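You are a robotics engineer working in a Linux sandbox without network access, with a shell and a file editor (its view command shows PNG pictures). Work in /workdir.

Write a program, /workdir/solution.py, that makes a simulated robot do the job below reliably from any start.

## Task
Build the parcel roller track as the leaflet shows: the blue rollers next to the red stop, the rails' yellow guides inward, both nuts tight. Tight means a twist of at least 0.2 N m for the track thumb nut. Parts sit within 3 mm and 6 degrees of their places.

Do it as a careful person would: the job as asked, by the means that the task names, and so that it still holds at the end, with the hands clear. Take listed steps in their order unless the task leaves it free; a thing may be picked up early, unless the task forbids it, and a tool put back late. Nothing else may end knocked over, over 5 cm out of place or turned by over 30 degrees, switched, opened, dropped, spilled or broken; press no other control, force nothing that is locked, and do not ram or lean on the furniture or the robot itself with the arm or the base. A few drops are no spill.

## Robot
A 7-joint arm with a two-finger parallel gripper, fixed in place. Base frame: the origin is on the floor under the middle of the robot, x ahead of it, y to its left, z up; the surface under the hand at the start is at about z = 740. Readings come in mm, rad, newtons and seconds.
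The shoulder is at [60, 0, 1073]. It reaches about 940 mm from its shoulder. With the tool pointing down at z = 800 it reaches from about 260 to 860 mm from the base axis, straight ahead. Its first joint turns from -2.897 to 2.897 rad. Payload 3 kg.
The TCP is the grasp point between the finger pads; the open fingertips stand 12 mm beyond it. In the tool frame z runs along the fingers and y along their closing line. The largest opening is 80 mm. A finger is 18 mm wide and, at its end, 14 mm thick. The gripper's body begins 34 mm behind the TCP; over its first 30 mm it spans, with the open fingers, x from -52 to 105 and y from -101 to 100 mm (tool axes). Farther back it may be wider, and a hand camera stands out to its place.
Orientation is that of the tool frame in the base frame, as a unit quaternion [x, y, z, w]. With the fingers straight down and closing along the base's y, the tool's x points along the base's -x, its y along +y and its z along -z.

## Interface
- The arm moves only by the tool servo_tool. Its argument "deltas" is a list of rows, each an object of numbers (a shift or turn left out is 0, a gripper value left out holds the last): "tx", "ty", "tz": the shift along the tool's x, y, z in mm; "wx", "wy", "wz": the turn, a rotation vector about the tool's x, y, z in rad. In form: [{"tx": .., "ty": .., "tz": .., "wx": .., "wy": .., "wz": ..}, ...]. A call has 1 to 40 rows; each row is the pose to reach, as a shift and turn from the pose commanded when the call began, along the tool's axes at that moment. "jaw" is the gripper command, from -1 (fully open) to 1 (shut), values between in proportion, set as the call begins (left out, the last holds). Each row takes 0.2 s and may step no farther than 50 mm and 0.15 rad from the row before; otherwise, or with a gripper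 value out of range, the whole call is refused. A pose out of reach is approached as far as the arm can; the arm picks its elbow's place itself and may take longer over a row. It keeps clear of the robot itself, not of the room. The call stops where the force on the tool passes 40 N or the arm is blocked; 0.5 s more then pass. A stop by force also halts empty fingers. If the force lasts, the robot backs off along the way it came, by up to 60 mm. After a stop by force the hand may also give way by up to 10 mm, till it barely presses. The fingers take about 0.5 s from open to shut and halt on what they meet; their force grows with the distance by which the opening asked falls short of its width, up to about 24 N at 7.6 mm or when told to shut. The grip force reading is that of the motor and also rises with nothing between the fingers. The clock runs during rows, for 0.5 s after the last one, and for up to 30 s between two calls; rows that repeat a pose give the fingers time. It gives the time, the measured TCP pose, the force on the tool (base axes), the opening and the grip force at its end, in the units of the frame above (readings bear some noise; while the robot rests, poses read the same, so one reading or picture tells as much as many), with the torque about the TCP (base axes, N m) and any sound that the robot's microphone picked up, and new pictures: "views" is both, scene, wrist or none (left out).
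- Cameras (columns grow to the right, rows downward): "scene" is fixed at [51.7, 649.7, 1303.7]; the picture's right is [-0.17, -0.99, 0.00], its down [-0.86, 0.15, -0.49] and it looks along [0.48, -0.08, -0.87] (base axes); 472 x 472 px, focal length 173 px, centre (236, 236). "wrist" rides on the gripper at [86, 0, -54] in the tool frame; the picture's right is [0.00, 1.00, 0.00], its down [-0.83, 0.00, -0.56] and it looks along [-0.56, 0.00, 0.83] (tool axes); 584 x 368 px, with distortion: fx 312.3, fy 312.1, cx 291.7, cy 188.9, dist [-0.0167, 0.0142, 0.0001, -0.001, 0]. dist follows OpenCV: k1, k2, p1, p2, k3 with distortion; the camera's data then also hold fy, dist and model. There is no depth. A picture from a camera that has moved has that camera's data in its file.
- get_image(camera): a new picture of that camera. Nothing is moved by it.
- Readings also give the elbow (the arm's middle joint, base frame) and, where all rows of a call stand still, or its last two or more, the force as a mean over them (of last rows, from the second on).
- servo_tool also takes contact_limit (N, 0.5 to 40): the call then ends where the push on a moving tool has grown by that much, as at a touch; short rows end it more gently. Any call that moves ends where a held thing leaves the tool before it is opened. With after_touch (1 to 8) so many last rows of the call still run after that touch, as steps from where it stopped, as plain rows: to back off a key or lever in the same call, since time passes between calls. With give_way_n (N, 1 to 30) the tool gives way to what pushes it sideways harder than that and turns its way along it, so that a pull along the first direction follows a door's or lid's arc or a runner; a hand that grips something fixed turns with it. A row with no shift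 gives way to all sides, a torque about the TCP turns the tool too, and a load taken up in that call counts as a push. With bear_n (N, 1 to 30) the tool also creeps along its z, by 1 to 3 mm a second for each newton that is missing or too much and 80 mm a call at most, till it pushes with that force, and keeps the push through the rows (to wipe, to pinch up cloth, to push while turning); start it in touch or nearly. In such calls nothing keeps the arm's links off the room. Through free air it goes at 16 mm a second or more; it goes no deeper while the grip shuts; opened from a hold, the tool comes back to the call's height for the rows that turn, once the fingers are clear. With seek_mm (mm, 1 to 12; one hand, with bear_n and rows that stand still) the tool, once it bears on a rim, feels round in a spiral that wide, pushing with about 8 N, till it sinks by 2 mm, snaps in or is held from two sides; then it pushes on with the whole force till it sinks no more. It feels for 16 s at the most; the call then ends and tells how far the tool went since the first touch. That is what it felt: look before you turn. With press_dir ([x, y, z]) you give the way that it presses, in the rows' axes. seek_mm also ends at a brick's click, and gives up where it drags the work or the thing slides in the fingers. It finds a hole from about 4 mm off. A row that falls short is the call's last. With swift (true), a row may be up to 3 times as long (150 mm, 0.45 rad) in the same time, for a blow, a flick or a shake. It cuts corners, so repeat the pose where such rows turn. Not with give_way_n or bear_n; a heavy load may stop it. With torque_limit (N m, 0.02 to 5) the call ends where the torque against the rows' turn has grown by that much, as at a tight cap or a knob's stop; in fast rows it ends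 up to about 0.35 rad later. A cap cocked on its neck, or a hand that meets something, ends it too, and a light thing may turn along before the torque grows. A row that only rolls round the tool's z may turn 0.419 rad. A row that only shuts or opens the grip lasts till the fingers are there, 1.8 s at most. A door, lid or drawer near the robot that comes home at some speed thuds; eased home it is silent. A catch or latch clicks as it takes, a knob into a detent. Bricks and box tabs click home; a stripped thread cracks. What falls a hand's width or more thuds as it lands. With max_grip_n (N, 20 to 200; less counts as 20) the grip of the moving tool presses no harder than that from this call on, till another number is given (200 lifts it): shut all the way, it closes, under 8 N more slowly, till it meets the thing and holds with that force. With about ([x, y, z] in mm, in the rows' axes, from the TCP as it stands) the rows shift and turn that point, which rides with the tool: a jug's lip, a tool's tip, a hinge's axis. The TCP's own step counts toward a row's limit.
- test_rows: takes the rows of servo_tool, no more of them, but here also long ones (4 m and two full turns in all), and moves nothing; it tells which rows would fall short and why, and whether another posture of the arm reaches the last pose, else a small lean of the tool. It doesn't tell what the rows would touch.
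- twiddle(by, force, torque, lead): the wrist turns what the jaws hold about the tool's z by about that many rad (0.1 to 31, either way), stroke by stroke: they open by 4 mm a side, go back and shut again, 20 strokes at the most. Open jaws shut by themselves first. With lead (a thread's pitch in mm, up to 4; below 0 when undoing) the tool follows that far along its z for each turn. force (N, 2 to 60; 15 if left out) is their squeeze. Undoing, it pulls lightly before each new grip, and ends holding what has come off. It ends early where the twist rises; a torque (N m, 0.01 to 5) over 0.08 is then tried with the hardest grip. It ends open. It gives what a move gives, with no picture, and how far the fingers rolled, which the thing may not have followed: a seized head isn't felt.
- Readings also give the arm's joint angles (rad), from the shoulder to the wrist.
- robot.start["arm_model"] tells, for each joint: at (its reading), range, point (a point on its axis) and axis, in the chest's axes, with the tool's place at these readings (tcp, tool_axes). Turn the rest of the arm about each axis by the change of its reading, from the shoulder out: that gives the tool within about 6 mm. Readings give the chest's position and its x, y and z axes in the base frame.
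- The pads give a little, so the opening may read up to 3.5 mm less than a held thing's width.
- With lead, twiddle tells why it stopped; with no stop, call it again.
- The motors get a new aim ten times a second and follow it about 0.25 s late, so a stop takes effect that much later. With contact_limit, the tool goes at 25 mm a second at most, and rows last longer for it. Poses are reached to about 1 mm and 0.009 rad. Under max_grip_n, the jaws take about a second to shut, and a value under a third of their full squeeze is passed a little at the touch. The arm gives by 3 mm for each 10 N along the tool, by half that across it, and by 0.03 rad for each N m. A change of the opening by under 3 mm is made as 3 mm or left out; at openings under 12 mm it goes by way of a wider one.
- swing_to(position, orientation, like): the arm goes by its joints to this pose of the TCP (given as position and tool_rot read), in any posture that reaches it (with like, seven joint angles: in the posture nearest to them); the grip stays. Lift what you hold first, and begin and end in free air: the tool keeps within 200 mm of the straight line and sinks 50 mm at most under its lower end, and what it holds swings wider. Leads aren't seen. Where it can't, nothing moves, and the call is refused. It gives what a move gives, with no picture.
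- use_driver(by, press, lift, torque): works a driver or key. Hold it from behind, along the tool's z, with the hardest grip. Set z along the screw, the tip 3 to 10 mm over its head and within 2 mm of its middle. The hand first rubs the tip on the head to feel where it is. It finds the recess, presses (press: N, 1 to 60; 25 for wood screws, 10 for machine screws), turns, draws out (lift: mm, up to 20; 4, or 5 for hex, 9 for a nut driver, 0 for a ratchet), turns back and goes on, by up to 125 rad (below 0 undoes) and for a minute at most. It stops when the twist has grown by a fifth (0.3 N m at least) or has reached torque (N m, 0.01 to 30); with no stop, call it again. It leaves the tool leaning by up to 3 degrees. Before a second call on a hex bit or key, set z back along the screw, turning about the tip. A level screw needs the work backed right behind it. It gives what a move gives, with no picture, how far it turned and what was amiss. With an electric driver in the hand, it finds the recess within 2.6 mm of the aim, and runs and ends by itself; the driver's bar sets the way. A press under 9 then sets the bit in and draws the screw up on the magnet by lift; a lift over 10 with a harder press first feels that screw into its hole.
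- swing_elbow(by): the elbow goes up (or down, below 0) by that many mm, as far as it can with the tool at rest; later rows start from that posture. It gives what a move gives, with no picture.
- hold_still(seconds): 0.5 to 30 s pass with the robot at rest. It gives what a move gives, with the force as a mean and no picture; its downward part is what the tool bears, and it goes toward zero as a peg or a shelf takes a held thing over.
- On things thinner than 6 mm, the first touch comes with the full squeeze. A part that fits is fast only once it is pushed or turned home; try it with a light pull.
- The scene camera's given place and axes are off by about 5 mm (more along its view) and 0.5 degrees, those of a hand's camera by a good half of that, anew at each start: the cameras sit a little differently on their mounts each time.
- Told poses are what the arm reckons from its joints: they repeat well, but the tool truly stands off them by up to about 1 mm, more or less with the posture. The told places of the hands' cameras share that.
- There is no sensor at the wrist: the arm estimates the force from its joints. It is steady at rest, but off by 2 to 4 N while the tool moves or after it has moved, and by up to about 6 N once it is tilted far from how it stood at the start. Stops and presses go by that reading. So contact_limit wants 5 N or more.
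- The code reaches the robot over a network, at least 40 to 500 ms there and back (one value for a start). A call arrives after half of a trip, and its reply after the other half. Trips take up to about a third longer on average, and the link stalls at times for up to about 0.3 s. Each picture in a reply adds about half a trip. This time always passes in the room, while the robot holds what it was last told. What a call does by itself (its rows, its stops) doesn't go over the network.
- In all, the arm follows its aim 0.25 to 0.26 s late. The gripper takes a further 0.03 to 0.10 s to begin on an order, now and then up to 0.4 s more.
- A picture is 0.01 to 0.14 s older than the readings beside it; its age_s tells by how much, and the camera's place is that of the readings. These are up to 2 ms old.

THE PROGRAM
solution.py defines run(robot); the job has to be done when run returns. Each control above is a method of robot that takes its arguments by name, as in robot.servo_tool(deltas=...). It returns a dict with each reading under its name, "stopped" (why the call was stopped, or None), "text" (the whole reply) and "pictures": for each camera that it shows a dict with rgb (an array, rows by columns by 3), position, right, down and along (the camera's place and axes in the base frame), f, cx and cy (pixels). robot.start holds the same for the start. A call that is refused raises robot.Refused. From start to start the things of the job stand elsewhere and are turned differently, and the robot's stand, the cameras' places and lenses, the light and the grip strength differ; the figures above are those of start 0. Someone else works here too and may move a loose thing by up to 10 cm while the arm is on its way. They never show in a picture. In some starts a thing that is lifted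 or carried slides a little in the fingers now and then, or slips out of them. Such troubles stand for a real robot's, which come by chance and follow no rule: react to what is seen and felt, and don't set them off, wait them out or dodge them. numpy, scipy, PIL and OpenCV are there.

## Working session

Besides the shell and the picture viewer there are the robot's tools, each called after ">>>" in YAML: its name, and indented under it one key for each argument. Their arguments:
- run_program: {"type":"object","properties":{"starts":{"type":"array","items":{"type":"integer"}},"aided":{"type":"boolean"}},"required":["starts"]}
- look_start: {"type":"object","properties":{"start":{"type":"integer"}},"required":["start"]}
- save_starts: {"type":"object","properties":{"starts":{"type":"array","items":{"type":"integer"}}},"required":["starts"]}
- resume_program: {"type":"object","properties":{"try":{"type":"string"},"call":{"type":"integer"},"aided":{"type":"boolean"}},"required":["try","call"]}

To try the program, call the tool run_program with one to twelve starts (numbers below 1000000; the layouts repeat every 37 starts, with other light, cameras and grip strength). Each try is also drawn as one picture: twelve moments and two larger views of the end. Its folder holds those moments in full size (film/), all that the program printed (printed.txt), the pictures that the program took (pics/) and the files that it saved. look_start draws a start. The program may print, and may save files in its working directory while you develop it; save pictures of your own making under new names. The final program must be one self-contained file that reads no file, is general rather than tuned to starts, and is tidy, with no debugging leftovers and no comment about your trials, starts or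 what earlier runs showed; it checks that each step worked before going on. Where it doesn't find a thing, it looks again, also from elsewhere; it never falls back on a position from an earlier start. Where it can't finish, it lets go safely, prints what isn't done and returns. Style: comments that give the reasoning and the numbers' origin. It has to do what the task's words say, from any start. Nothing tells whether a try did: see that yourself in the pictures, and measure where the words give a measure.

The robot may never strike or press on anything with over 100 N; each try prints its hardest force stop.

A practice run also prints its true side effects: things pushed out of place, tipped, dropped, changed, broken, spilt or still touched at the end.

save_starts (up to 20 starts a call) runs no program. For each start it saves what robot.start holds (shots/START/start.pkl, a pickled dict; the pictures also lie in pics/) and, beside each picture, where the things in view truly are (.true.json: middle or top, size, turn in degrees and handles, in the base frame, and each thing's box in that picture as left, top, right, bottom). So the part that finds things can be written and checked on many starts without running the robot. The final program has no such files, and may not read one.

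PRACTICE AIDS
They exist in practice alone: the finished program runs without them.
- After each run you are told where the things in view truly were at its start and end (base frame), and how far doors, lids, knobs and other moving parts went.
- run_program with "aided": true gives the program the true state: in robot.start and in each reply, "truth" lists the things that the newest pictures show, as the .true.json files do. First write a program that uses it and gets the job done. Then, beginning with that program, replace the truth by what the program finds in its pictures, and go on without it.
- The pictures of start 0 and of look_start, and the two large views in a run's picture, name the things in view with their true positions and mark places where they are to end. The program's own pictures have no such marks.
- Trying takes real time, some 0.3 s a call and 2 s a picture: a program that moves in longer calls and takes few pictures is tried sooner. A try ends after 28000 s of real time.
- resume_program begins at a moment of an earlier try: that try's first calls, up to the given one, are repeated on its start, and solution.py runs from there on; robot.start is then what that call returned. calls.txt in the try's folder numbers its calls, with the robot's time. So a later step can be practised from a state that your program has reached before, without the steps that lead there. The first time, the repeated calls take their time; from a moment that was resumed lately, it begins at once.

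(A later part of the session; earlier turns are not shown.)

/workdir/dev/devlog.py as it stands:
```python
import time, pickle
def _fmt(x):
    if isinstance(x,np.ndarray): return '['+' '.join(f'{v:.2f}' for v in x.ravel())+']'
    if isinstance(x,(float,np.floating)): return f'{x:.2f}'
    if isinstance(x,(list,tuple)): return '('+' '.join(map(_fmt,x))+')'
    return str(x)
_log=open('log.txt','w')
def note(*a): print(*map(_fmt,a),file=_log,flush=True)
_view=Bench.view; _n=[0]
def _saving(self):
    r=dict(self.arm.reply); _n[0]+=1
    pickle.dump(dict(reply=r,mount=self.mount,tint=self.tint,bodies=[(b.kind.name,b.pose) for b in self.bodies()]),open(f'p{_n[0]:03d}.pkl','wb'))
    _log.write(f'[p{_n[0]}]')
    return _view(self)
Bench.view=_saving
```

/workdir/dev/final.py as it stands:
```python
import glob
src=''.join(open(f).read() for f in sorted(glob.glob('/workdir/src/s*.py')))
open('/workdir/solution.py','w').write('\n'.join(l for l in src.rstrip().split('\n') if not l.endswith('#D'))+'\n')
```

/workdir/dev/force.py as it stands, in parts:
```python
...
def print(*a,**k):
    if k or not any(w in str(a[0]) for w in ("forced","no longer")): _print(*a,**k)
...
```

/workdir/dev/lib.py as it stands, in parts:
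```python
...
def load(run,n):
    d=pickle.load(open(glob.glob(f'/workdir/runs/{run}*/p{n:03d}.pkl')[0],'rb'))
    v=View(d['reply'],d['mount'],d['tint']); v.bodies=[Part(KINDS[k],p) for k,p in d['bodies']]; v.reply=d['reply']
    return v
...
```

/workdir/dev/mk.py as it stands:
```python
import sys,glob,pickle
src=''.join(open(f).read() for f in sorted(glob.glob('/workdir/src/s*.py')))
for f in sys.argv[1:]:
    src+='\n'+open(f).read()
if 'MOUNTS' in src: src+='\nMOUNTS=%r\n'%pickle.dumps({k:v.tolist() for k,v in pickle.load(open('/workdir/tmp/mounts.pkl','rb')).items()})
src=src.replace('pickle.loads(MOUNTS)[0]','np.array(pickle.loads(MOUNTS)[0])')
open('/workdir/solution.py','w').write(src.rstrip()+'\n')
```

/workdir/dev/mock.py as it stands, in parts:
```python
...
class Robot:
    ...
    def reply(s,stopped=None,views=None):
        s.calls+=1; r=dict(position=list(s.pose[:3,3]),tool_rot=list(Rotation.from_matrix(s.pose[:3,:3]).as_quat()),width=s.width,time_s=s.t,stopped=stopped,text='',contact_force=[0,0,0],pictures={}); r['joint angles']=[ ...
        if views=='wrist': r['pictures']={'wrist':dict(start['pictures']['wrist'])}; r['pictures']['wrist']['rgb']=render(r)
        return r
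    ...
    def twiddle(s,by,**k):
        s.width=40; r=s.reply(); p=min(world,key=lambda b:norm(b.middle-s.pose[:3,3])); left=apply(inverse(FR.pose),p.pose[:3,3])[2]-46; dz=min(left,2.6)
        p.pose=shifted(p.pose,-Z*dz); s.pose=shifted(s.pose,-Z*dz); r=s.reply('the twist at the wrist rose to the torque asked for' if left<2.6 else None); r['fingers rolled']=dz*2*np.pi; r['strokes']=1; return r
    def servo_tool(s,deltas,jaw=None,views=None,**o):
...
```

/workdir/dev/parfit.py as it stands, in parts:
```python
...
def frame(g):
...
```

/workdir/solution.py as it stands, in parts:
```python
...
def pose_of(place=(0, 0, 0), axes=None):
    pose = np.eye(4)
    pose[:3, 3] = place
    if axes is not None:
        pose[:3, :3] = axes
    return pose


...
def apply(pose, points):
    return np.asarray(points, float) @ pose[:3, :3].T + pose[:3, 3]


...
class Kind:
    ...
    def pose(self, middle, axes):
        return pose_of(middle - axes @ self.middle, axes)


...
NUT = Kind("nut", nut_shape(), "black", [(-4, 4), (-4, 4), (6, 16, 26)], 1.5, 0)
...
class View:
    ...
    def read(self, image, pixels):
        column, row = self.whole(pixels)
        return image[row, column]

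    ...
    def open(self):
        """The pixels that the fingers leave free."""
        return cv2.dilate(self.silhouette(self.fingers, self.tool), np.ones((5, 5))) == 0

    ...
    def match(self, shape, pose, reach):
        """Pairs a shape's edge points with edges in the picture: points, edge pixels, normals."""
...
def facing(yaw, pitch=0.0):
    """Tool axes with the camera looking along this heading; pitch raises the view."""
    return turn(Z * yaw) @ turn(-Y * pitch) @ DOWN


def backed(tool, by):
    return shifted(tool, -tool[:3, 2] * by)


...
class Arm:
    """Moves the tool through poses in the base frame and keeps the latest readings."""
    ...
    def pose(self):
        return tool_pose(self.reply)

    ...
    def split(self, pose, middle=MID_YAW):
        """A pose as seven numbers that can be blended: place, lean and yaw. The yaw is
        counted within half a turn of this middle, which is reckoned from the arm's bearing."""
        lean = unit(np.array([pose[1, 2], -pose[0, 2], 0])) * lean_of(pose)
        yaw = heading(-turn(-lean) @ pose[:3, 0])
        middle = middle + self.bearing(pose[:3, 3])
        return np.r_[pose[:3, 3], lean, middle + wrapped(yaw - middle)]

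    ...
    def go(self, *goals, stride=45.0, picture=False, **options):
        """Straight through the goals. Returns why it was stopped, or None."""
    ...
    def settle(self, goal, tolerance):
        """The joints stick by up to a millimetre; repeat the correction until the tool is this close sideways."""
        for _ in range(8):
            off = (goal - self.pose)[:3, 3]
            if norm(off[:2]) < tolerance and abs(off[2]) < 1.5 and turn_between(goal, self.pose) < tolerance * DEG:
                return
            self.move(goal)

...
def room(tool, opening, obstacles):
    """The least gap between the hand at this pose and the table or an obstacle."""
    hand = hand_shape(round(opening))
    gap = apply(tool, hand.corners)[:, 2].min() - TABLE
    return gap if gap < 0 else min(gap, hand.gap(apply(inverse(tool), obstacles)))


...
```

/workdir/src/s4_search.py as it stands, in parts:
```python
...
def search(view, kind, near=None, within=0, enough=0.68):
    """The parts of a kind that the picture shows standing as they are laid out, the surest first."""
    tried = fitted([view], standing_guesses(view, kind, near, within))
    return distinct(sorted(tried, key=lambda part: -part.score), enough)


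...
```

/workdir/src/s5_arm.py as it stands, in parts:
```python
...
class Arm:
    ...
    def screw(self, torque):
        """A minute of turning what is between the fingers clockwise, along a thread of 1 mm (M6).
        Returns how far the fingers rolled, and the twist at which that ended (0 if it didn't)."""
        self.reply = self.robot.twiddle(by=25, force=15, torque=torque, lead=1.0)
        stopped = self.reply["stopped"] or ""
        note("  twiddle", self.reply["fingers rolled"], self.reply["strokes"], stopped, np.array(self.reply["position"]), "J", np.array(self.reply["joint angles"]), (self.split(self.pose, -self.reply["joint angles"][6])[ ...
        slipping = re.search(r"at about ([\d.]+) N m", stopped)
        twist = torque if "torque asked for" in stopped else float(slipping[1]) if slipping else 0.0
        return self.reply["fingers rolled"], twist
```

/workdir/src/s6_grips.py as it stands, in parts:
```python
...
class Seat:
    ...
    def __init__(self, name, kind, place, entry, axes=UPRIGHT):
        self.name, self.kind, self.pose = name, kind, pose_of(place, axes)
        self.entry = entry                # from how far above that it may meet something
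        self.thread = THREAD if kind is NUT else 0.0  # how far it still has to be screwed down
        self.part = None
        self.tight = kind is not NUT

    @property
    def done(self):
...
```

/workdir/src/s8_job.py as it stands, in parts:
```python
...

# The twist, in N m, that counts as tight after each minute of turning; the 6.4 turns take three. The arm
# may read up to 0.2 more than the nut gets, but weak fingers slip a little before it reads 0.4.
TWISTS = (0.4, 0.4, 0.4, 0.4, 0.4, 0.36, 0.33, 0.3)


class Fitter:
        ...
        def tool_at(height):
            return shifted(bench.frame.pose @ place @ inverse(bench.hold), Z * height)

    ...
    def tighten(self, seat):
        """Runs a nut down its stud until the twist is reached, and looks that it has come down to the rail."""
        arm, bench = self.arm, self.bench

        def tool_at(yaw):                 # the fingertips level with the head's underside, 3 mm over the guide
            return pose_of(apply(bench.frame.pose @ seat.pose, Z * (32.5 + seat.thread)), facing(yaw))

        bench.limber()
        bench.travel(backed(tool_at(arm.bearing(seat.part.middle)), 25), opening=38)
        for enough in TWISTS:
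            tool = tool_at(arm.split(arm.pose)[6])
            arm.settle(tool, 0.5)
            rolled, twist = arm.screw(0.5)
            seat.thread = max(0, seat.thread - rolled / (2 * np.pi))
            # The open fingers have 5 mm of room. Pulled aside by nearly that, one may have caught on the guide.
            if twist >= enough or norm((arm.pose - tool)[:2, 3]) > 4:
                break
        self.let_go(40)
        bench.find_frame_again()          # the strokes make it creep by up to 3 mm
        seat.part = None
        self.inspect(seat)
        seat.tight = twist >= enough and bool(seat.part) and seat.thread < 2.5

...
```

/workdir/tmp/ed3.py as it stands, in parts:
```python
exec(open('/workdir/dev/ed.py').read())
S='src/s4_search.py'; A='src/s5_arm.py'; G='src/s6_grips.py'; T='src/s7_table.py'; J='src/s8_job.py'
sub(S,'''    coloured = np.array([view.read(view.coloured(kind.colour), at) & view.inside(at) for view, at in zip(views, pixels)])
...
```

```bash
cd /workdir && cp dev/final_v1.py solution.py; for d in $(ls -d runs/049_*); do echo == $d; awk '/^far nut/{f=1} f' $d/log.txt | grep -E "nut [0-9]|twiddle|off seat|TROUBLE|hunt|SHORT" | sed 's/\[p[0-9]*\]//g; s/it turns too hard, or the strokes slip, at about/slip/; s/the twist at the wrist rose to the torque asked for/FULL/' | cut -c1-130; grep  blocked $d/log.txt; done
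```

```text
== runs/049_start2
far nut 586.00 96
  off seat [0.64 0.06 6.15] 0.54
  twiddle 20.59 8  [437.20 668.50 822.60] J [1.10 1.01 -0.07 1.14 0.07 0.98 1.73] -100.91 ()
  off seat [0.64 -0.06 2.80] 0.41
  twiddle 16.93 8 slip 0.39 N m [437.90 667.90 817.90] J [1.07 1.03 -0.02 1.11 0.02 1.00 1.41] -81.47 ()
  off seat [0.38 -0.08 -0.64] 1.28
  twiddle 11.40 9 FULL [438.70 667.30 822.30] J [0.83 1.05 0.36 1.12 -0.37 1.03 -0.83] 56.81 ()
  off seat [0.85 -0.16 -0.53] 1.43
near nut 874.90 101
  off seat [0.02 -0.03 6.16] 0.66
  twiddle 17.98 7  [330.00 549.30 822.60] J [1.45 0.59 -0.34 1.97 0.33 0.63 2.07] -130.98 ()
  off seat [-0.02 -0.01 3.24] 0.64
  twiddle 17.98 7  [329.90 549.50 819.30] J [1.44 0.59 -0.33 1.98 0.31 0.61 2.07] -130.42 ()
  off seat [-0.52 -0.02 0.08] 0.37
  twiddle 1.57 3 slip 0.36 N m [329.70 549.70 818.20] J [1.49 0.61 -0.38 1.97 0.37 0.63 1.68] -110.02 ()
  twiddle 3.73 4 slip 0.38 N m [329.20 549.20 818.70] J [0.90 0.58 0.22 1.98 -0.21 0.60 -0.30] 25.23 ()
  twiddle 3.04 4 slip 0.43 N m [328.10 548.70 819.30] J [1.00 0.56 0.11 1.98 -0.10 0.60 -0.02] 5.36 ()
  off seat [-1.13 -2.25 -0.43] 0.62
== runs/049_start283881
far nut 569.90 91
  off seat [0.76 -0.00 5.80] 0.53
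  twiddle 17.80 7  [397.20 641.50 820.30] J [1.16 0.87 -0.10 1.41 0.12 0.88 2.04] -120.67 ()
  off seat [-0.60 -0.29 2.22] 0.53
  twiddle 17.80 7  [397.60 641.80 817.30] J [1.20 0.87 -0.14 1.42 0.15 0.86 2.04] -121.17 ()
  twiddle 2.25 3 slip 0.43 N m [396.90 641.60 819.40] J [1.07 0.86 0.03 1.43 -0.02 0.85 1.25] -71.12 ()
  off seat [-0.01 -0.58 -0.40] 1.18
near nut 790.70 95
  off seat [-0.40 0.52 5.23] 0.66
  twiddle 18.15 7  [300.20 514.10 818.50] J [1.74 0.57 -0.59 2.11 0.56 0.62 2.07] -140.66 ()
  off seat [-0.64 0.07 2.11] 0.81
  twiddle 16.41 7 the force on the tool passed its limit at 40 N (the readings are from after the stop); the commanded pose is now
  twiddle 3.42 4 slip 0.40 N m [297.80 512.00 817.30] J [1.30 0.47 -0.15 2.16 0.14 0.52 1.22] -74.95 ()
  off seat [-0.57 -0.27 -0.62] 2.07
  blocked 7.44 [0.70 -2.40 0.70]
== runs/049_start35
far nut 544.00 85
  off seat [-0.26 0.17 6.07] 0.89
  twiddle 17.80 7  [776.20 180.00 818.60] J [0.47 0.94 -0.31 1.33 0.34 0.93 1.93] -120.38 ()
  off seat [0.17 -0.46 3.64] 0.69
  twiddle 17.80 7  [775.80 179.80 816.10] J [0.48 0.95 -0.32 1.33 0.33 0.92 1.94] -120.21 ()
  off seat [0.56 -0.40 0.77] 0.72
  twiddle 2.79 5 FULL [776.10 180.30 817.10] J [0.20 0.92 0.06 1.33 -0.05 0.90 -0.32] 19.58 ()
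  off seat [0.18 -0.12 0.05] 0.56
near nut 793.30 90
  off seat [0.67 -0.22 6.73] 0.56
  twiddle 17.98 7  [616.50 186.80 819.00] J [0.70 0.55 -0.36 2.07 0.32 0.58 2.07] -130.58 ()
  off seat [0.11 -0.48 3.20] 0.53
  twiddle 17.98 7  [615.40 186.50 816.50] J [0.73 0.56 -0.40 2.06 0.38 0.60 2.03] -130.75 ()
  off seat [-0.29 0.21 0.27] 0.68
  twiddle 1.57 4 slip 0.48 N m [616.00 186.20 817.80] J [0.84 0.59 -0.50 2.06 0.47 0.62 1.61] -109.66 ()
  off seat [-0.02 -0.77 0.53] 0.48
  blocked 5.79 [-3.90 -0.10 1.40]
  blocked 5.83 [-2.60 -2.60 4.10]
== runs/049_start727251
far nut 594.90 87
  off seat [0.40 -0.13 5.79] 0.81
  twiddle 17.80 7  [755.10 197.40 820.70] J [0.52 0.87 -0.30 1.45 0.32 0.86 1.93] -120.40 ()
  off seat [-0.03 -0.04 2.80] 0.70
  twiddle 17.80 7  [755.00 196.80 816.10] J [0.52 0.89 -0.32 1.44 0.34 0.86 1.92] -120.20 ()
  twiddle 2.44 3 FULL [755.10 196.80 819.00] J [0.42 0.86 -0.18 1.44 0.18 0.85 1.24] -76.49 ()
  off seat [0.16 -0.02 -0.50] 0.98
near nut 832.60 91
  off seat [0.44 -0.28 5.56] 0.58
  twiddle 18.15 7  [599.50 158.30 821.00] J [0.92 0.56 -0.61 2.14 0.56 0.60 2.07] -140.41 ()
  off seat [0.52 -0.33 3.07] 0.35
  twiddle 18.15 7  [600.10 158.70 819.30] J [0.92 0.56 -0.61 2.14 0.56 0.59 2.07] -140.69 ()
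  off seat [0.15 -0.22 -0.28] 0.22
  twiddle 3.40 5 FULL [599.30 158.30 819.10] J [0.65 0.49 -0.34 2.16 0.31 0.55 0.26] -27.15 ()
  off seat [0.28 -0.39 -0.58] 1.79
```

```bash
cd /workdir && grep -B8 -A6 "passed its limit" runs/049_start283881/log.txt | cut -c1-260; grep -n twiddle runs/049_start283881/calls.txt; grep -n twiddle runs/049_start35/calls.txt; cat runs/03[0-2]_*/log.txt runs/037_*/log.txt | grep -E "twiddle" | python -c "
import sys,re,numpy as np
z=np.array([float(re.search(r'\[\S+ \S+ (\S+)\]',l)[1]) for l in sys.stdin]); print(len(z),np.percentile(z,[0,2,10,50,90,100]))"
```

```text
  press 0.59 [1.20 1.80 5.20]
  down [0.45 1.33 -1.41] [1.20 1.80 5.20]
[p89][p90]  inspect 0.82 ((0.80 1.35 0.02 1.00) (0.83 1.35 0.04 1.00))
  off seat [-0.40 0.52 5.23] 0.66
  twiddle 18.15 7  [300.20 514.10 818.50] J [1.74 0.57 -0.59 2.11 0.56 0.62 2.07] -140.66 ()
[p91][p92]  frame again 0.45 [-0.28 0.44 0.00] 0.01
[p93][p94]  inspect 0.87 ((0.88 1.35 0.00 1.00) (0.86 1.35 0.05 1.00))
  off seat [-0.64 0.07 2.11] 0.81
  twiddle 16.41 7 the force on the tool passed its limit at 40 N (the readings are from after the stop); the commanded pose is now the measured one [300.40 513.70 816.90] J [1.33 0.48 -0.19 2.15 0.16 0.53 0.71] -46.72 ()
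  twiddle 3.42 4 it turns too hard, or the strokes slip, at about 0.40 N m [297.80 512.00 817.30] J [1.30 0.47 -0.15 2.16 0.14 0.52 1.22] -74.95 ()
[p95][p96]  frame again 0.60 [-0.39 -1.86 0.00] 0.43
[p97][p98]  inspect 0.85 ((0.86 1.35 0.00 0.85) (0.85 1.35 0.04 0.85))
  off seat [-0.57 -0.27 -0.62] 2.07
306:306 669.2 s twiddle
319:319 753.0 s twiddle
321:321 778.6 s twiddle
351:351 889.3 s twiddle
359:359 967.6 s twiddle
368:368 999.3 s twiddle
280:280 645.6 s twiddle
288:288 727.7 s twiddle
298:298 781.4 s twiddle
320:320 887.5 s twiddle
332:332 972.4 s twiddle
340:340 1013.9 s twiddle
234 [815.6  816.4  817.13 818.45 821.1  823.2 ]
```

```bash
cd /workdir && cat > tmp/probe_tw.py <<'E'


def run(robot):
    arm = Arm(robot)
    base = arm.pose; print("start", base[:3,3].round(1))
    z0 = base[2,3] + RAISE; thread = 6.1
    for k in range(4):
        tool = pose_of([base[0,3], base[1,3], z0 - (6.1 - thread)], facing(arm.split(arm.pose)[6]))
        arm.settle(tool, 0.5); a = arm.pose[2,3]
        arm.reply = robot.twiddle(by=25, force=15, torque=0.5, lead=LEAD)
        r = arm.reply["fingers rolled"]; thread = max(0, thread - r/2/np.pi)
        print(f"aim {tool[2,3]:.1f} from {a:.1f} to {arm.pose[2,3]:.1f} rolled {r:.1f} = {r/2/np.pi:.1f} mm", (arm.pose-tool)[:2,3].round(1), arm.reply["stopped"])
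        if arm.reply["stopped"] and k >= 2: break
    arm.go(backed(arm.pose, 45), picture=True)
E
cat dev/cand_v2.py tmp/probe_tw.py > solution.py; printf 'RAISE=0.0\nLEAD=0.2\n' >> solution.py
```

```text
(no output)
```

>>> resume_program:
  try: "049_start35"
  call: 279

```text
start 35: the program ran to its end; ended at 764 s after 6 calls; force stops 0; side effects: none; picture: runs/050_start35/film.png
truly, at the start (base frame, mm): track frame middle [697.0, 182.0, 769.0], turned -92.0 degrees; bearing block middle [467.0, -34.0, 751.0], turned -102.0 degrees; bearing block middle [472.0, 26.0, 751.0], turned -75.0 degrees; bearing block middle [452.0, -152.0, 751.0], turned -69.0 degrees; bearing block middle [610.0, -113.0, 751.0], turned -99.0 degrees; bearing block middle [625.0, -220.0, 751.0], turned -64.0 degrees; bearing block middle [519.0, -48.0, 751.0], turned -123.0 degrees; bearing block middle [558.0, -130.0, 751.0], turned -125.0 degrees; bearing block middle [522.0, 23.0, 751.0], turned -113.0 degrees; steel roller middle [505.0, 454.0, 759.0], turned 11.0 degrees; steel roller middle [560.0, 466.0, 759.0], turned 11.0 degrees; steel roller middle [670.0, 488.0, 759.0], turned 11.0 degrees; blue brake roller middle [450.0, 443.0, 759.0], turned 11.0 degrees; blue brake roller middle [615.0, 477.0, 759.0], turned 11.0 degrees; guide rail middle [419.0, 135.0, 751.0], turned -90.0 degrees; guide rail middle [524.0, 193.0, 751.0], turned -90.0 degrees
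truly, at the end (base frame, mm): track frame middle [697.0, 182.0, 769.0], turned -92.0 degrees; bearing block middle [636.0, 284.0, 771.0], turned -92.0 degrees; bearing block middle [635.0, 235.0, 771.0], turned -92.0 degrees; bearing block middle [632.0, 185.0, 771.0], turned -92.0 degrees; steel roller middle [696.0, 182.0, 777.0], turned -92.0 degrees; steel roller middle [698.0, 232.0, 777.0], turned -92.0 degrees; steel roller middle [700.0, 282.0, 777.0], turned -92.0 degrees; blue brake roller middle [694.0, 133.0, 777.0], turned -92.0 degrees; guide rail middle [624.0, 185.0, 793.0], turned 88.0 degrees; guide rail middle [768.0, 180.0, 793.0], turned -92.0 degrees; red end stop middle [692.0, 52.0, 777.0], turned 88.0 degrees; track thumb nut middle [777.0, 179.0, 802.0], turned -142.0 degrees; track thumb nut middle [678.0, -54.0, 756.0], turned -87.0 degrees; track leaflet middle [920.0, 254.0, 873.0], turned -95.0 degrees; ribbed board middle [561.0, 466.0, 745.0], turned -78.0 degrees
start [776.3 180.5 823.4]
aim 823.4 from 823.4 to 819.1 rolled 17.8 = 2.8 mm [ 0.  -0.4] None
aim 820.6 from 820.5 to 816.8 rolled 15.5 = 2.5 mm [-0.2 -1.2] None
aim 818.1 from 817.7 to 816.5 rolled 6.4 = 1.0 mm [-0.1 -0.4] the twist at the wrist rose to the torque asked for
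```

```bash
cd /workdir && cat dev/cand_v2.py tmp/probe_tw.py > solution.py; printf 'RAISE=2.0\nLEAD=1.0\n' >> solution.py
```

```text
(no output)
```

>>> resume_program:
  try: "049_start35"
  call: 279

```text
start 35: the program ran to its end; ended at 762 s after 12 calls; force stops 0; side effects: none; picture: runs/051_start35/film.png
truly, at the start (base frame, mm): track frame middle [697.0, 182.0, 769.0], turned -92.0 degrees; bearing block middle [467.0, -34.0, 751.0], turned -102.0 degrees; bearing block middle [472.0, 26.0, 751.0], turned -75.0 degrees; bearing block middle [452.0, -152.0, 751.0], turned -69.0 degrees; bearing block middle [610.0, -113.0, 751.0], turned -99.0 degrees; bearing block middle [625.0, -220.0, 751.0], turned -64.0 degrees; bearing block middle [519.0, -48.0, 751.0], turned -123.0 degrees; bearing block middle [558.0, -130.0, 751.0], turned -125.0 degrees; bearing block middle [522.0, 23.0, 751.0], turned -113.0 degrees; steel roller middle [505.0, 454.0, 759.0], turned 11.0 degrees; steel roller middle [560.0, 466.0, 759.0], turned 11.0 degrees; steel roller middle [670.0, 488.0, 759.0], turned 11.0 degrees; blue brake roller middle [450.0, 443.0, 759.0], turned 11.0 degrees; blue brake roller middle [615.0, 477.0, 759.0], turned 11.0 degrees; guide rail middle [419.0, 135.0, 751.0], turned -90.0 degrees; guide rail middle [524.0, 193.0, 751.0], turned -90.0 degrees
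truly, at the end (base frame, mm): track frame middle [697.0, 182.0, 769.0], turned -92.0 degrees; bearing block middle [631.0, 135.0, 771.0], turned -92.0 degrees; steel roller middle [696.0, 182.0, 777.0], turned -92.0 degrees; steel roller middle [698.0, 232.0, 777.0], turned -92.0 degrees; steel roller middle [700.0, 282.0, 777.0], turned -92.0 degrees; blue brake roller middle [694.0, 133.0, 777.0], turned -92.0 degrees; blue brake roller middle [693.0, 82.0, 777.0], turned -92.0 degrees; guide rail middle [624.0, 185.0, 793.0], turned 88.0 degrees; guide rail middle [768.0, 180.0, 793.0], turned -92.0 degrees; red end stop middle [692.0, 52.0, 777.0], turned 88.0 degrees; track thumb nut middle [777.0, 179.0, 802.0], turned -143.0 degrees; track thumb nut middle [678.0, -54.0, 756.0], turned -87.0 degrees; track leaflet middle [920.0, 254.0, 873.0], turned -95.0 degrees; ribbed board middle [561.0, 466.0, 745.0], turned -78.0 degrees
start [776.3 180.5 823.4]
aim 825.4 from 825.1 to 819.8 rolled 17.8 = 2.8 mm [ 0.1 -0.1] None
aim 822.6 from 821.9 to 816.7 rolled 15.5 = 2.5 mm [-0.3 -0.5] None
aim 820.1 from 820.4 to 817.9 rolled 5.0 = 0.8 mm [ 0.  -0.6] it turns too hard, or the strokes slip, at about 0.47 N m
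```

```bash
cd /workdir && cp dev/final_v1.py solution.py
```

```text
(no output)
```

```bash
cd /workdir && python - <<'E'
def edit(p,pairs):
    s=open(p).read()
    for a,b in pairs:
        assert s.count(a)==1,a
        s=s.replace(a,b)
    open(p,'w').write(s)
edit('src/s5_arm.py',[
("""        \"\"\"A minute of turning what is between the fingers clockwise, along a thread of 1 mm (M6).
        Returns how far the fingers rolled, and the twist at which that ended (0 if it didn't).\"\"\"
        self.reply = self.robot.twiddle(by=25, force=15, torque=torque, lead=1.0)
""","""        \"\"\"Turns what is between the fingers clockwise, along a thread of 1 mm (M6); by four strokes only,
        because the hand sags by up to 0.4 mm at each. Returns how far the fingers rolled, and the twist
        at which that ended (0 if it didn't).\"\"\"
        self.reply = self.robot.twiddle(by=10, force=15, torque=torque, lead=1.0)
""")])
edit('src/s6_grips.py',[
("""        self.tight = kind is not NUT
""","""        self.tight = kind is not NUT
        self.goes = 0                     # how often a nut has been turned up to where it resists
""")])
edit('src/s8_job.py',[
("""# The twist, in N m, that counts as tight after each minute of turning; the 6.4 turns take three. The arm
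# may read up to 0.2 more than the nut gets, but weak fingers slip a little before it reads 0.4.
TWISTS = (0.4, 0.4, 0.4, 0.4, 0.4, 0.36, 0.33, 0.3)
""","""# The twist, in N m, that counts as tight at each go. The arm may read up to 0.2 more
# than the nut gets, but weak fingers slip a little before it reads 0.4.
TWISTS = (0.4, 0.4, 0.4, 0.36, 0.33, 0.3)
"""),
("""        def tool_at(yaw):                 # the fingertips level with the head's underside, 3 mm over the guide
            return pose_of(apply(bench.frame.pose @ seat.pose, Z * (32.5 + seat.thread)), facing(yaw))
""","""        def tool_at(yaw):                 # the fingers on the upper 9 mm of the head, their tips 4 mm over the guide
            return pose_of(apply(bench.frame.pose @ seat.pose, Z * (33.5 + seat.thread)), facing(yaw))
"""),
("""        for enough in TWISTS:
""","""        for _ in range(12):               # running down its 6.4 turns takes four of these
"""),
("""            # The open fingers have 5 mm of room. Pulled aside by nearly that, one may have caught on the guide.
            if twist >= enough or norm""","""            firm = twist >= TWISTS[min(seat.goes, len(TWISTS) - 1)]
            seat.goes += twist > 0
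            # The open fingers have 5 mm of room. Pulled aside by nearly that, one may have caught on the guide.
            if firm or norm"""),
("seat.tight = twist >= enough and","seat.tight = firm and"),
])
E
sed -n '/def tighten/,/def fill/p' src/s8_job.py; python dev/final.py; awk 'length>120' solution.py; python -m pyflakes solution.py 2>&1 | head -3; python dev/mk.py dev/devlog.py
```

```text
    def tighten(self, seat):
        """Runs a nut down its stud until the twist is reached, and looks that it has come down to the rail."""
        arm, bench = self.arm, self.bench

        def tool_at(yaw):                 # the fingers on the upper 9 mm of the head, their tips 4 mm over the guide
            return pose_of(apply(bench.frame.pose @ seat.pose, Z * (33.5 + seat.thread)), facing(yaw))

        bench.limber()
        bench.travel(backed(tool_at(arm.bearing(seat.part.middle)), 25), opening=38)
        for _ in range(12):               # running down its 6.4 turns takes four of these
            tool = tool_at(arm.split(arm.pose)[6])
            arm.settle(tool, 0.5)
            rolled, twist = arm.screw(0.5)
            seat.thread = max(0, seat.thread - rolled / (2 * np.pi))
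            firm = twist >= TWISTS[min(seat.goes, len(TWISTS) - 1)]
            seat.goes += twist > 0
            # The open fingers have 5 mm of room. Pulled aside by nearly that, one may have caught on the guide.
            if firm or norm((arm.pose - tool)[:2, 3]) > 4:
                break
        self.let_go(40)
        bench.find_frame_again()          # the strokes make it creep by up to 3 mm
        seat.part = None
        self.inspect(seat)
        seat.tight = firm and bool(seat.part) and seat.thread < 2.5

    def fill(self, seat):
python3.13: No module named pyflakes
```

>>> run_program:
  starts: [283881,35,2,727251,523699,928851]

```text
start 283881: the program ran to its end; ended at 971 s after 329 calls; force stops 0; side effects: none; picture: runs/052_start283881/film.png
truly, at the start (base frame, mm): track frame middle [349.0, 577.0, 769.0], turned -37.0 degrees; bearing block middle [339.0, 282.0, 751.0], turned -40.0 degrees; bearing block middle [381.0, 252.0, 751.0], turned -23.0 degrees; bearing block middle [432.0, 235.0, 751.0], turned -15.0 degrees; bearing block middle [405.0, 349.0, 751.0], turned -75.0 degrees; bearing block middle [410.0, 284.0, 751.0], turned -57.0 degrees; bearing block middle [552.0, 302.0, 751.0], turned -73.0 degrees; bearing block middle [436.0, 391.0, 751.0], turned -43.0 degrees; bearing block middle [366.0, 320.0, 751.0], turned -54.0 degrees; bearing block middle [525.0, 266.0, 751.0], turned -71.0 degrees; bearing block middle [463.0, 436.0, 751.0], turned -41.0 degrees; steel roller middle [124.0, 718.0, 759.0], turned 50.0 degrees; steel roller middle [160.0, 760.0, 759.0], turned 50.0 degrees; steel roller middle [233.0, 846.0, 759.0], turned 50.0 degrees; blue brake roller middle [88.0, 675.0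, 759.0], turned 50.0 degrees; blue brake roller middle [196.0, 803.0, 759.0], turned 50.0 degrees
truly, at the end (base frame, mm): track frame middle [349.0, 577.0, 769.0], turned -37.0 degrees; bearing block middle [348.0, 658.0, 771.0], turned -37.0 degrees; bearing block middle [428.0, 597.0, 771.0], turned -37.0 degrees; bearing block middle [388.0, 628.0, 771.0], turned -37.0 degrees; bearing block middle [308.0, 688.0, 771.0], turned -37.0 degrees; steel roller middle [349.0, 578.0, 777.0], turned -37.0 degrees; steel roller middle [310.0, 607.0, 777.0], turned -37.0 degrees; steel roller middle [269.0, 637.0, 777.0], turned -37.0 degrees; blue brake roller middle [390.0, 547.0, 777.0], turned -37.0 degrees; guide rail middle [392.0, 634.0, 793.0], turned -37.0 degrees; guide rail middle [306.0, 520.0, 793.0], turned 143.0 degrees; red end stop middle [453.0, 499.0, 777.0], turned -37.0 degrees; track thumb nut middle [301.0, 513.0, 802.0], turned -106.0 degrees; track thumb nut middle [397.0, 641.0, 802.0], turned -45.0 degrees; ribbed board middle [158.0, 759.0, 745.0], turned -40.0 degrees; track leaflet middle [578.0, 739.0, 873.0], turned -35.0 degrees
steel roller at -100: the fingers did not get hold of the part
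The track is built and both nuts are tight.

start 35: the program ran to its end; ended at 1021 s after 351 calls; force stops 0; side effects: none; picture: runs/052_start35/film.png
truly, at the start (base frame, mm): track frame middle [697.0, 182.0, 769.0], turned -92.0 degrees; bearing block middle [467.0, -34.0, 751.0], turned -102.0 degrees; bearing block middle [472.0, 26.0, 751.0], turned -75.0 degrees; bearing block middle [452.0, -152.0, 751.0], turned -69.0 degrees; bearing block middle [610.0, -113.0, 751.0], turned -99.0 degrees; bearing block middle [625.0, -220.0, 751.0], turned -64.0 degrees; bearing block middle [519.0, -48.0, 751.0], turned -123.0 degrees; bearing block middle [558.0, -130.0, 751.0], turned -125.0 degrees; bearing block middle [522.0, 23.0, 751.0], turned -113.0 degrees; steel roller middle [505.0, 454.0, 759.0], turned 11.0 degrees; steel roller middle [560.0, 466.0, 759.0], turned 11.0 degrees; steel roller middle [670.0, 488.0, 759.0], turned 11.0 degrees; blue brake roller middle [450.0, 443.0, 759.0], turned 11.0 degrees; blue brake roller middle [615.0, 477.0, 759.0], turned 11.0 degrees; guide rail middle [419.0, 135.0, 751.0], turned -90.0 degrees; guide rail middle [524.0, 193.0, 751.0], turned -90.0 degrees
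truly, at the end (base frame, mm): track frame middle [696.0, 182.0, 769.0], turned -92.0 degrees; bearing block middle [762.0, 229.0, 771.0], turned -92.0 degrees; bearing block middle [760.0, 180.0, 771.0], turned -92.0 degrees; bearing block middle [758.0, 130.0, 771.0], turned -92.0 degrees; bearing block middle [764.0, 279.0, 771.0], turned -92.0 degrees; steel roller middle [695.0, 182.0, 777.0], turned -92.0 degrees; steel roller middle [698.0, 232.0, 777.0], turned -92.0 degrees; steel roller middle [700.0, 281.0, 777.0], turned -92.0 degrees; blue brake roller middle [694.0, 133.0, 777.0], turned -92.0 degrees; guide rail middle [624.0, 185.0, 793.0], turned 88.0 degrees; guide rail middle [768.0, 180.0, 793.0], turned -92.0 degrees; red end stop middle [691.0, 53.0, 777.0], turned 88.0 degrees; track thumb nut middle [776.0, 179.0, 802.0], turned -141.0 degrees; track thumb nut middle [616.0, 185.0, 802.0], turned -155.0 degrees; track leaflet middle [920.0, 254.0, 873.0], turned -95.0 degrees; ribbed board middle [561.0, 466.0, 745.0], turned -79.0 degrees
The track is built and both nuts are tight.

start 2: the program ran to its end; ended at 921 s after 313 calls; force stops 0; side effects: none; picture: runs/052_start2/film.png
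truly, at the start (base frame, mm): track frame middle [384.0, 609.0, 769.0], turned -42.0 degrees; bearing block middle [366.0, 309.0, 751.0], turned -51.0 degrees; bearing block middle [307.0, 348.0, 751.0], turned -58.0 degrees; bearing block middle [544.0, 267.0, 751.0], turned -71.0 degrees; bearing block middle [360.0, 391.0, 751.0], turned -45.0 degrees; bearing block middle [401.0, 330.0, 751.0], turned -43.0 degrees; bearing block middle [425.0, 301.0, 751.0], turned -49.0 degrees; bearing block middle [519.0, 459.0, 751.0], turned -70.0 degrees; bearing block middle [432.0, 349.0, 751.0], turned -80.0 degrees; bearing block middle [560.0, 375.0, 751.0], turned -53.0 degrees; bearing block middle [517.0, 405.0, 751.0], turned -54.0 degrees; steel roller middle [33.0, 677.0, 759.0], turned 56.0 degrees; steel roller middle [64.0, 724.0, 759.0], turned 56.0 degrees; steel roller middle [127.0, 816.0, 759.0], turned 56.0 degrees; blue brake roller middle [1.0, 631.0, 759.0], turned 56.0 degrees; blue brake roller middle [96.0, 770.0, 759.0], turned 56.0 degrees
truly, at the end (base frame, mm): track frame middle [384.0, 608.0, 769.0], turned -42.0 degrees; bearing block middle [354.0, 723.0, 771.0], turned -42.0 degrees; bearing block middle [464.0, 622.0, 771.0], turned -43.0 degrees; bearing block middle [427.0, 656.0, 771.0], turned -42.0 degrees; bearing block middle [390.0, 690.0, 771.0], turned -42.0 degrees; steel roller middle [383.0, 608.0, 777.0], turned -42.0 degrees; steel roller middle [348.0, 642.0, 777.0], turned -42.0 degrees; steel roller middle [310.0, 676.0, 777.0], turned -43.0 degrees; blue brake roller middle [421.0, 575.0, 777.0], turned -43.0 degrees; blue brake roller middle [458.0, 542.0, 777.0], turned -43.0 degrees; guide rail middle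 [336.0, 555.0, 793.0], turned 137.0 degrees; guide rail middle [433.0, 662.0, 793.0], turned -42.0 degrees; red end stop middle [480.0, 521.0, 777.0], turned 138.0 degrees; track thumb nut middle [330.0, 549.0, 802.0], turned -28.0 degrees; track thumb nut middle [438.0, 667.0, 802.0], turned -52.0 degrees; track leaflet middle [613.0, 698.0, 873.0], turned -45.0 degrees
The track is built and both nuts are tight.

start 727251: the program ran to its end; ended at 1035 s after 303 calls; force stops 0; side effects: none; picture: runs/052_start727251/film.png
truly, at the start (base frame, mm): track frame middle [677.0, 177.0, 769.0], turned -76.0 degrees; bearing block middle [463.0, -44.0, 751.0], turned -70.0 degrees; bearing block middle [425.0, -59.0, 751.0], turned -112.0 degrees; bearing block middle [407.0, 104.0, 751.0], turned -95.0 degrees; bearing block middle [470.0, -118.0, 751.0], turned -82.0 degrees; bearing block middle [502.0, -75.0, 751.0], turned -101.0 degrees; bearing block middle [509.0, -7.0, 751.0], turned -99.0 degrees; bearing block middle [664.0, -34.0, 751.0], turned -116.0 degrees; bearing block middle [582.0, -81.0, 751.0], turned -72.0 degrees; bearing block middle [635.0, -74.0, 751.0], turned -99.0 degrees; steel roller middle [598.0, 482.0, 759.0], turned 2.0 degrees; steel roller middle [654.0, 484.0, 759.0], turned 2.0 degrees; steel roller middle [766.0, 488.0, 759.0], turned 2.0 degrees; blue brake roller middle [542.0, 480.0, 759.0], turned 2.0 degrees; blue brake roller middle [710.0, 486.0, 759.0], turned 2.0 degrees; guide rail middle [451.0, 150.0, 751.0], turned -90.0 degrees
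truly, at the end (base frame, mm): track frame middle [677.0, 177.0, 769.0], turned -76.0 degrees; bearing block middle [751.0, 144.0, 771.0], turned -76.0 degrees; bearing block middle [739.0, 192.0, 771.0], turned -76.0 degrees; bearing block middle [728.0, 241.0, 771.0], turned -76.0 degrees; bearing block middle [715.0, 289.0, 771.0], turned -76.0 degrees; steel roller middle [677.0, 177.0, 777.0], turned -76.0 degrees; steel roller middle [665.0, 225.0, 777.0], turned -76.0 degrees; steel roller middle [653.0, 273.0, 777.0], turned 104.0 degrees; blue brake roller middle [689.0, 128.0, 777.0], turned -76.0 degrees; blue brake roller middle [701.0, 80.0, 777.0], turned -76.0 degrees; guide rail middle [608.0, 160.0, 793.0], turned 104.0 degrees; guide rail middle [747.0, 194.0, 793.0], turned -76.0 degrees; red end stop middle [708.0, 52.0, 777.0], turned 104.0 degrees; track thumb nut middle [599.0, 158.0, 802.0], turned -42.0 degrees; track thumb nut middle [755.0, 196.0, 802.0], turned -139.0 degrees; track leaflet middle [955.0, 153.0, 873.0], turned -89.0 degrees
The track is built and both nuts are tight.

start 523699: the program ran to its end; ended at 1322 s after 360 calls; force stops 0; side effects: none; picture: runs/052_start523699/film.png
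truly, at the start (base frame, mm): track frame middle [355.0, 606.0, 769.0], turned -59.0 degrees; bearing block middle [511.0, 256.0, 751.0], turned -70.0 degrees; bearing block middle [391.0, 358.0, 751.0], turned -33.0 degrees; bearing block middle [411.0, 313.0, 751.0], turned -62.0 degrees; bearing block middle [414.0, 213.0, 751.0], turned -30.0 degrees; bearing block middle [425.0, 367.0, 751.0], turned -43.0 degrees; bearing block middle [457.0, 321.0, 751.0], turned -48.0 degrees; bearing block middle [577.0, 389.0, 751.0], turned -62.0 degrees; bearing block middle [434.0, 410.0, 751.0], turned -42.0 degrees; steel roller middle [99.0, 757.0, 759.0], turned 32.0 degrees; steel roller middle [146.0, 786.0, 759.0], turned 32.0 degrees; steel roller middle [242.0, 845.0, 759.0], turned 32.0 degrees; blue brake roller middle [51.0, 727.0, 759.0], turned 32.0 degrees; blue brake roller middle [194.0, 816.0, 759.0], turned 32.0 degrees; guide rail middle [201.0, 424.0, 751.0], turned -42.0 degrees; guide rail middle [239.0, 471.0, 751.0], turned -45.0 degrees
truly, at the end (base frame, mm): track frame middle [354.0, 605.0, 769.0], turned -59.0 degrees; bearing block middle [383.0, 681.0, 771.0], turned -59.0 degrees; bearing block middle [434.0, 595.0, 771.0], turned -59.0 degrees; bearing block middle [409.0, 638.0, 771.0], turned -59.0 degrees; bearing block middle [357.0, 723.0, 771.0], turned 121.0 degrees; steel roller middle [354.0, 605.0, 777.0], turned -59.0 degrees; steel roller middle [329.0, 647.0, 777.0], turned -59.0 degrees; steel roller middle [303.0, 691.0, 777.0], turned -59.0 degrees; blue brake roller middle [379.0, 562.0, 777.0], turned -59.0 degrees; guide rail middle [292.0, 567.0, 793.0], turned 121.0 degrees; guide rail middle [416.0,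 642.0, 793.0], turned -59.0 degrees; track thumb nut middle [285.0, 564.0, 802.0], turned -19.0 degrees; track thumb nut middle [423.0, 646.0, 802.0], turned -97.0 degrees; ribbed board middle [147.0, 787.0, 745.0], turned -58.0 degrees; track leaflet middle [574.0, 767.0, 873.0], turned -48.0 degrees
far rail: the part slipped out of the fingers
The track is built and both nuts are tight.

start 928851: the program ran to its end; ended at 1236 s after 364 calls; force stops 0; side effects: none; picture: runs/052_start928851/film.png
truly, at the start (base frame, mm): track frame middle [348.0, 604.0, 769.0], turned -53.0 degrees; bearing block middle [346.0, 315.0, 751.0], turned -62.0 degrees; bearing block middle [389.0, 266.0, 751.0], turned -62.0 degrees; bearing block middle [397.0, 203.0, 751.0], turned -56.0 degrees; bearing block middle [373.0, 343.0, 751.0], turned -68.0 degrees; bearing block middle [393.0, 307.0, 751.0], turned -41.0 degrees; bearing block middle [454.0, 288.0, 751.0], turned -42.0 degrees; bearing block middle [520.0, 414.0, 751.0], turned -56.0 degrees; bearing block middle [399.0, 383.0, 751.0], turned -80.0 degrees; bearing block middle [448.0, 352.0, 751.0], turned -32.0 degrees; bearing block middle [457.0, 400.0, 751.0], turned -37.0 degrees; steel roller middle [22.0, 697.0, 759.0], turned 42.0 degrees; steel roller middle [64.0, 735.0, 759.0], turned 42.0 degrees; steel roller middle [147.0, 810.0, 759.0], turned 42.0 degrees; blue brake roller middle [-19.0, 659.0, 759.0], turned 42.0 degrees; blue brake roller middle [105.0, 772.0, 759.0], turned 42.0 degrees
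truly, at the end (base frame, mm): track frame middle [344.0, 601.0, 769.0], turned -54.0 degrees; bearing block middle [396.0, 639.0, 771.0], turned -54.0 degrees; bearing block middle [426.0, 598.0, 771.0], turned -54.0 degrees; bearing block middle [366.0, 679.0, 771.0], turned -53.0 degrees; bearing block middle [337.0, 719.0, 771.0], turned -54.0 degrees; steel roller middle [345.0, 601.0, 777.0], turned -54.0 degrees; steel roller middle [315.0, 641.0, 777.0], turned -54.0 degrees; steel roller middle [285.0, 681.0, 777.0], turned -54.0 degrees; blue brake roller middle [375.0, 561.0, 777.0], turned -54.0 degrees; guide rail middle [287.0, 559.0, 793.0], turned 126.0 degrees; guide rail middle [403.0, 644.0, 793.0], turned -54.0 degrees; track thumb nut middle [409.0, 648.0, 802.0], turned -82.0 degrees; track thumb nut middle [280.0, 554.0, 802.0], turned -87.0 degrees; ribbed board middle [63.0, 734.0, 745.0], turned -48.0 degrees; track leaflet middle [528.0, 792.0, 873.0], turned -45.0 degrees
The track is built and both nuts are tight.
```

```bash
cd /workdir && cp dev/final_v1.py solution.py; cat > tmp/tw.py <<'E'
import sys,re,glob
for d in sorted(glob.glob(sys.argv[1])):
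    out=[];on=False
    for l in open(d+'/log.txt'):
        if re.match(r'(far|near) nut',l): on=True; out.append('\n   '+l.split()[0])
        if not on: continue
        m=re.search(r'twiddle (\S+) (\d+) (.*?) ?\[\S+ \S+ (\S+)\]',l)
        if m:
            s=m[3]; t=re.search(r'about (\S+)',s)
            out.append(f"{float(m[1]):.1f}/{m[2]}@{float(m[4]):.1f}"+('' if not s.strip() else '!'+(t[1] if t else 'FULL' if 'asked' in s else s[:30])))
        m=re.search(r'off seat \[\S+ \S+ (\S+)\]',l)
        if m: out.append('h'+m[1])
        if 'TROUBLE' in l or 'SHORT' in l: out.append(l.strip()[:50])
    print(d,' '.join(out))
E
python tmp/tw.py 'runs/052_*'; grep -h blocked runs/052_*/log.txt
```

```text
runs/052_start2 
   far h6.21 10.0/5@824.0 10.0/4@822.9 10.0/4@820.5 8.9/5@820.1!0.43 h0.06 
   near h5.88 10.0/5@824.0 10.0/5@822.8 10.0/4@822.0 8.2/5@820.2!FULL h-0.13
runs/052_start283881 
   far h5.41 10.0/5@824.0 10.0/4@823.1 10.0/4@820.5 8.0/5@819.2!FULL h-0.85 
   near h5.12 10.0/5@822.7 10.0/5@822.2 10.0/4@820.2 8.7/5@818.1!0.40 h-0.49
runs/052_start35 
   far h5.90 10.0/5@821.3 10.0/4@818.9 10.0/4@818.4 8.3/6@815.9!FULL h0.35 
   near h6.22 10.0/5@821.6 10.0/5@821.0 10.0/4@819.2 9.9/8@817.8!FULL h0.14
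runs/052_start523699 
   far h5.91 10.0/5@825.0 10.0/4@823.0 10.0/4@821.4 10.0/5@819.9 10.0/5@820.0 5.7/5@820.3!0.41 h0.07 
   near h6.09 10.0/5@825.6 10.0/5@822.6 10.0/4@821.0 9.9/8@820.5!0.33 10.0/5@820.4 10.0/7@819.3 2.4/4@820.0!0.43 h0.03
runs/052_start727251 
   far h5.62 10.0/5@823.5 10.0/4@821.0 10.0/4@820.5 8.1/6@818.5!FULL h-0.79 
   near h5.74 10.0/5@823.0 10.0/5@823.0 10.0/4@821.2 9.5/6@820.0!FULL h-0.40
runs/052_start928851 
   far h6.33 10.0/5@825.1 10.0/4@822.5 10.0/4@821.7 8.3/5@820.9!FULL h-0.41 
   near h6.01 10.0/5@825.0 10.0/5@823.3 10.0/4@822.5 8.2/5@820.2!0.36 10.0/4@821.7 10.0/4@821.6 10.0/5@820.4 10.0/5@821.7 10.0/5@821.5 5.0/5@821.8!0.40 h-0.22
  blocked 5.24 [-2.20 -1.90 2.80]
  blocked 6.02 [-2.20 -2.10 5.00]
  blocked 4.88 [-1.80 1.00 1.70]
  blocked 7.60 [-0.90 1.00 2.50]
  blocked 5.52 [-1.00 -1.30 5.50]
```

```bash
cd /workdir && python - <<'E'
import glob
for pat in ['runs/03[3-6]_*','runs/052_*']:
    out=[]
    for d in sorted(glob.glob(pat)):
        L=[l.split() for l in open(d+'/calls.txt')]; t=[0]+[float(l[1]) for l in L]
        w=[t[i+1]-t[i] for i,l in enumerate(L) if l[3]=='twiddle']
        out.append((round(sum(w)),len(w),d.split('start')[1]))
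    print(sorted(out))
E
grep -h "frame" runs/052_start35/log.txt | head -4 | cut -c1-200; ls runs/052_start35 | head -3; python - <<'E'
import pickle,glob,numpy as np
for s in ['35','283881','2','727251','523699','928851']:
    f=sorted(glob.glob(f'/workdir/runs/052_start{s}/p*.pkl'))[-1]; d=pickle.load(open(f,'rb')); print(s,[(n,np.round(p[2,3],1)) for n,p in d['bodies'] if n in('frame','nut')])
E
```

```text
[(305, 6, '99384'), (309, 6, '9846'), (313, 6, '379083'), (314, 6, '630203'), (314, 6, '665089'), (314, 6, '815513'), (317, 6, '617461'), (318, 6, '315906'), (319, 6, '365151'), (320, 6, '237659'), (320, 6, '727251'), (322, 6, '371011'), (322, 6, '695073'), (324, 6, '109438'), (325, 6, '548364'), (326, 6, '649291'), (328, 6, '340575'), (329, 6, '355062'), (330, 6, '614555'), (334, 6, '57248'), (339, 6, '300978'), (339, 6, '514844'), (340, 6, '283881'), (342, 6, '350508'), (347, 6, '575312'), (349, 6, '855757'), (350, 6, '53534'), (362, 6, '341109'), (364, 7, '196723'), (386, 7, '928851'), (414, 8, '523699'), (450, 9, '502989'), (472, 8, '760523'), (514, 10, '471440'), (539, 9, '562060'), (588, 11, '302858'), (622, 13, '216669')]
[(309, 8, '2'), (323, 8, '283881'), (342, 8, '727251'), (364, 8, '35'), (548, 13, '523699'), (583, 14, '928851')]
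[p1][p2][p3]frame? [698.07 182.69 743.00] 0.79 ((0.79 1.00 0.01 1.00))
  frame [0.33 -0.52 -0.03] -0.21 0.97
  frame [0.20 0.01 -0.08] 0.06 0.94
  frame [-0.40 0.56 -0.04] -0.03 0.96
calls.txt
film
film.png
35 [('frame', np.float64(738.9)), ('nut', np.float64(785.2))]
283881 [('frame', np.float64(742.4)), ('nut', np.float64(788.4))]
2 [('frame', np.float64(740.3)), ('nut', np.float64(786.4))]
727251 [('frame', np.float64(740.7)), ('nut', np.float64(786.7))]
523699 [('frame', np.float64(740.4)), ('nut', np.float64(786.5))]
928851 [('frame', np.float64(740.6)), ('nut', np.float64(786.6))]
```

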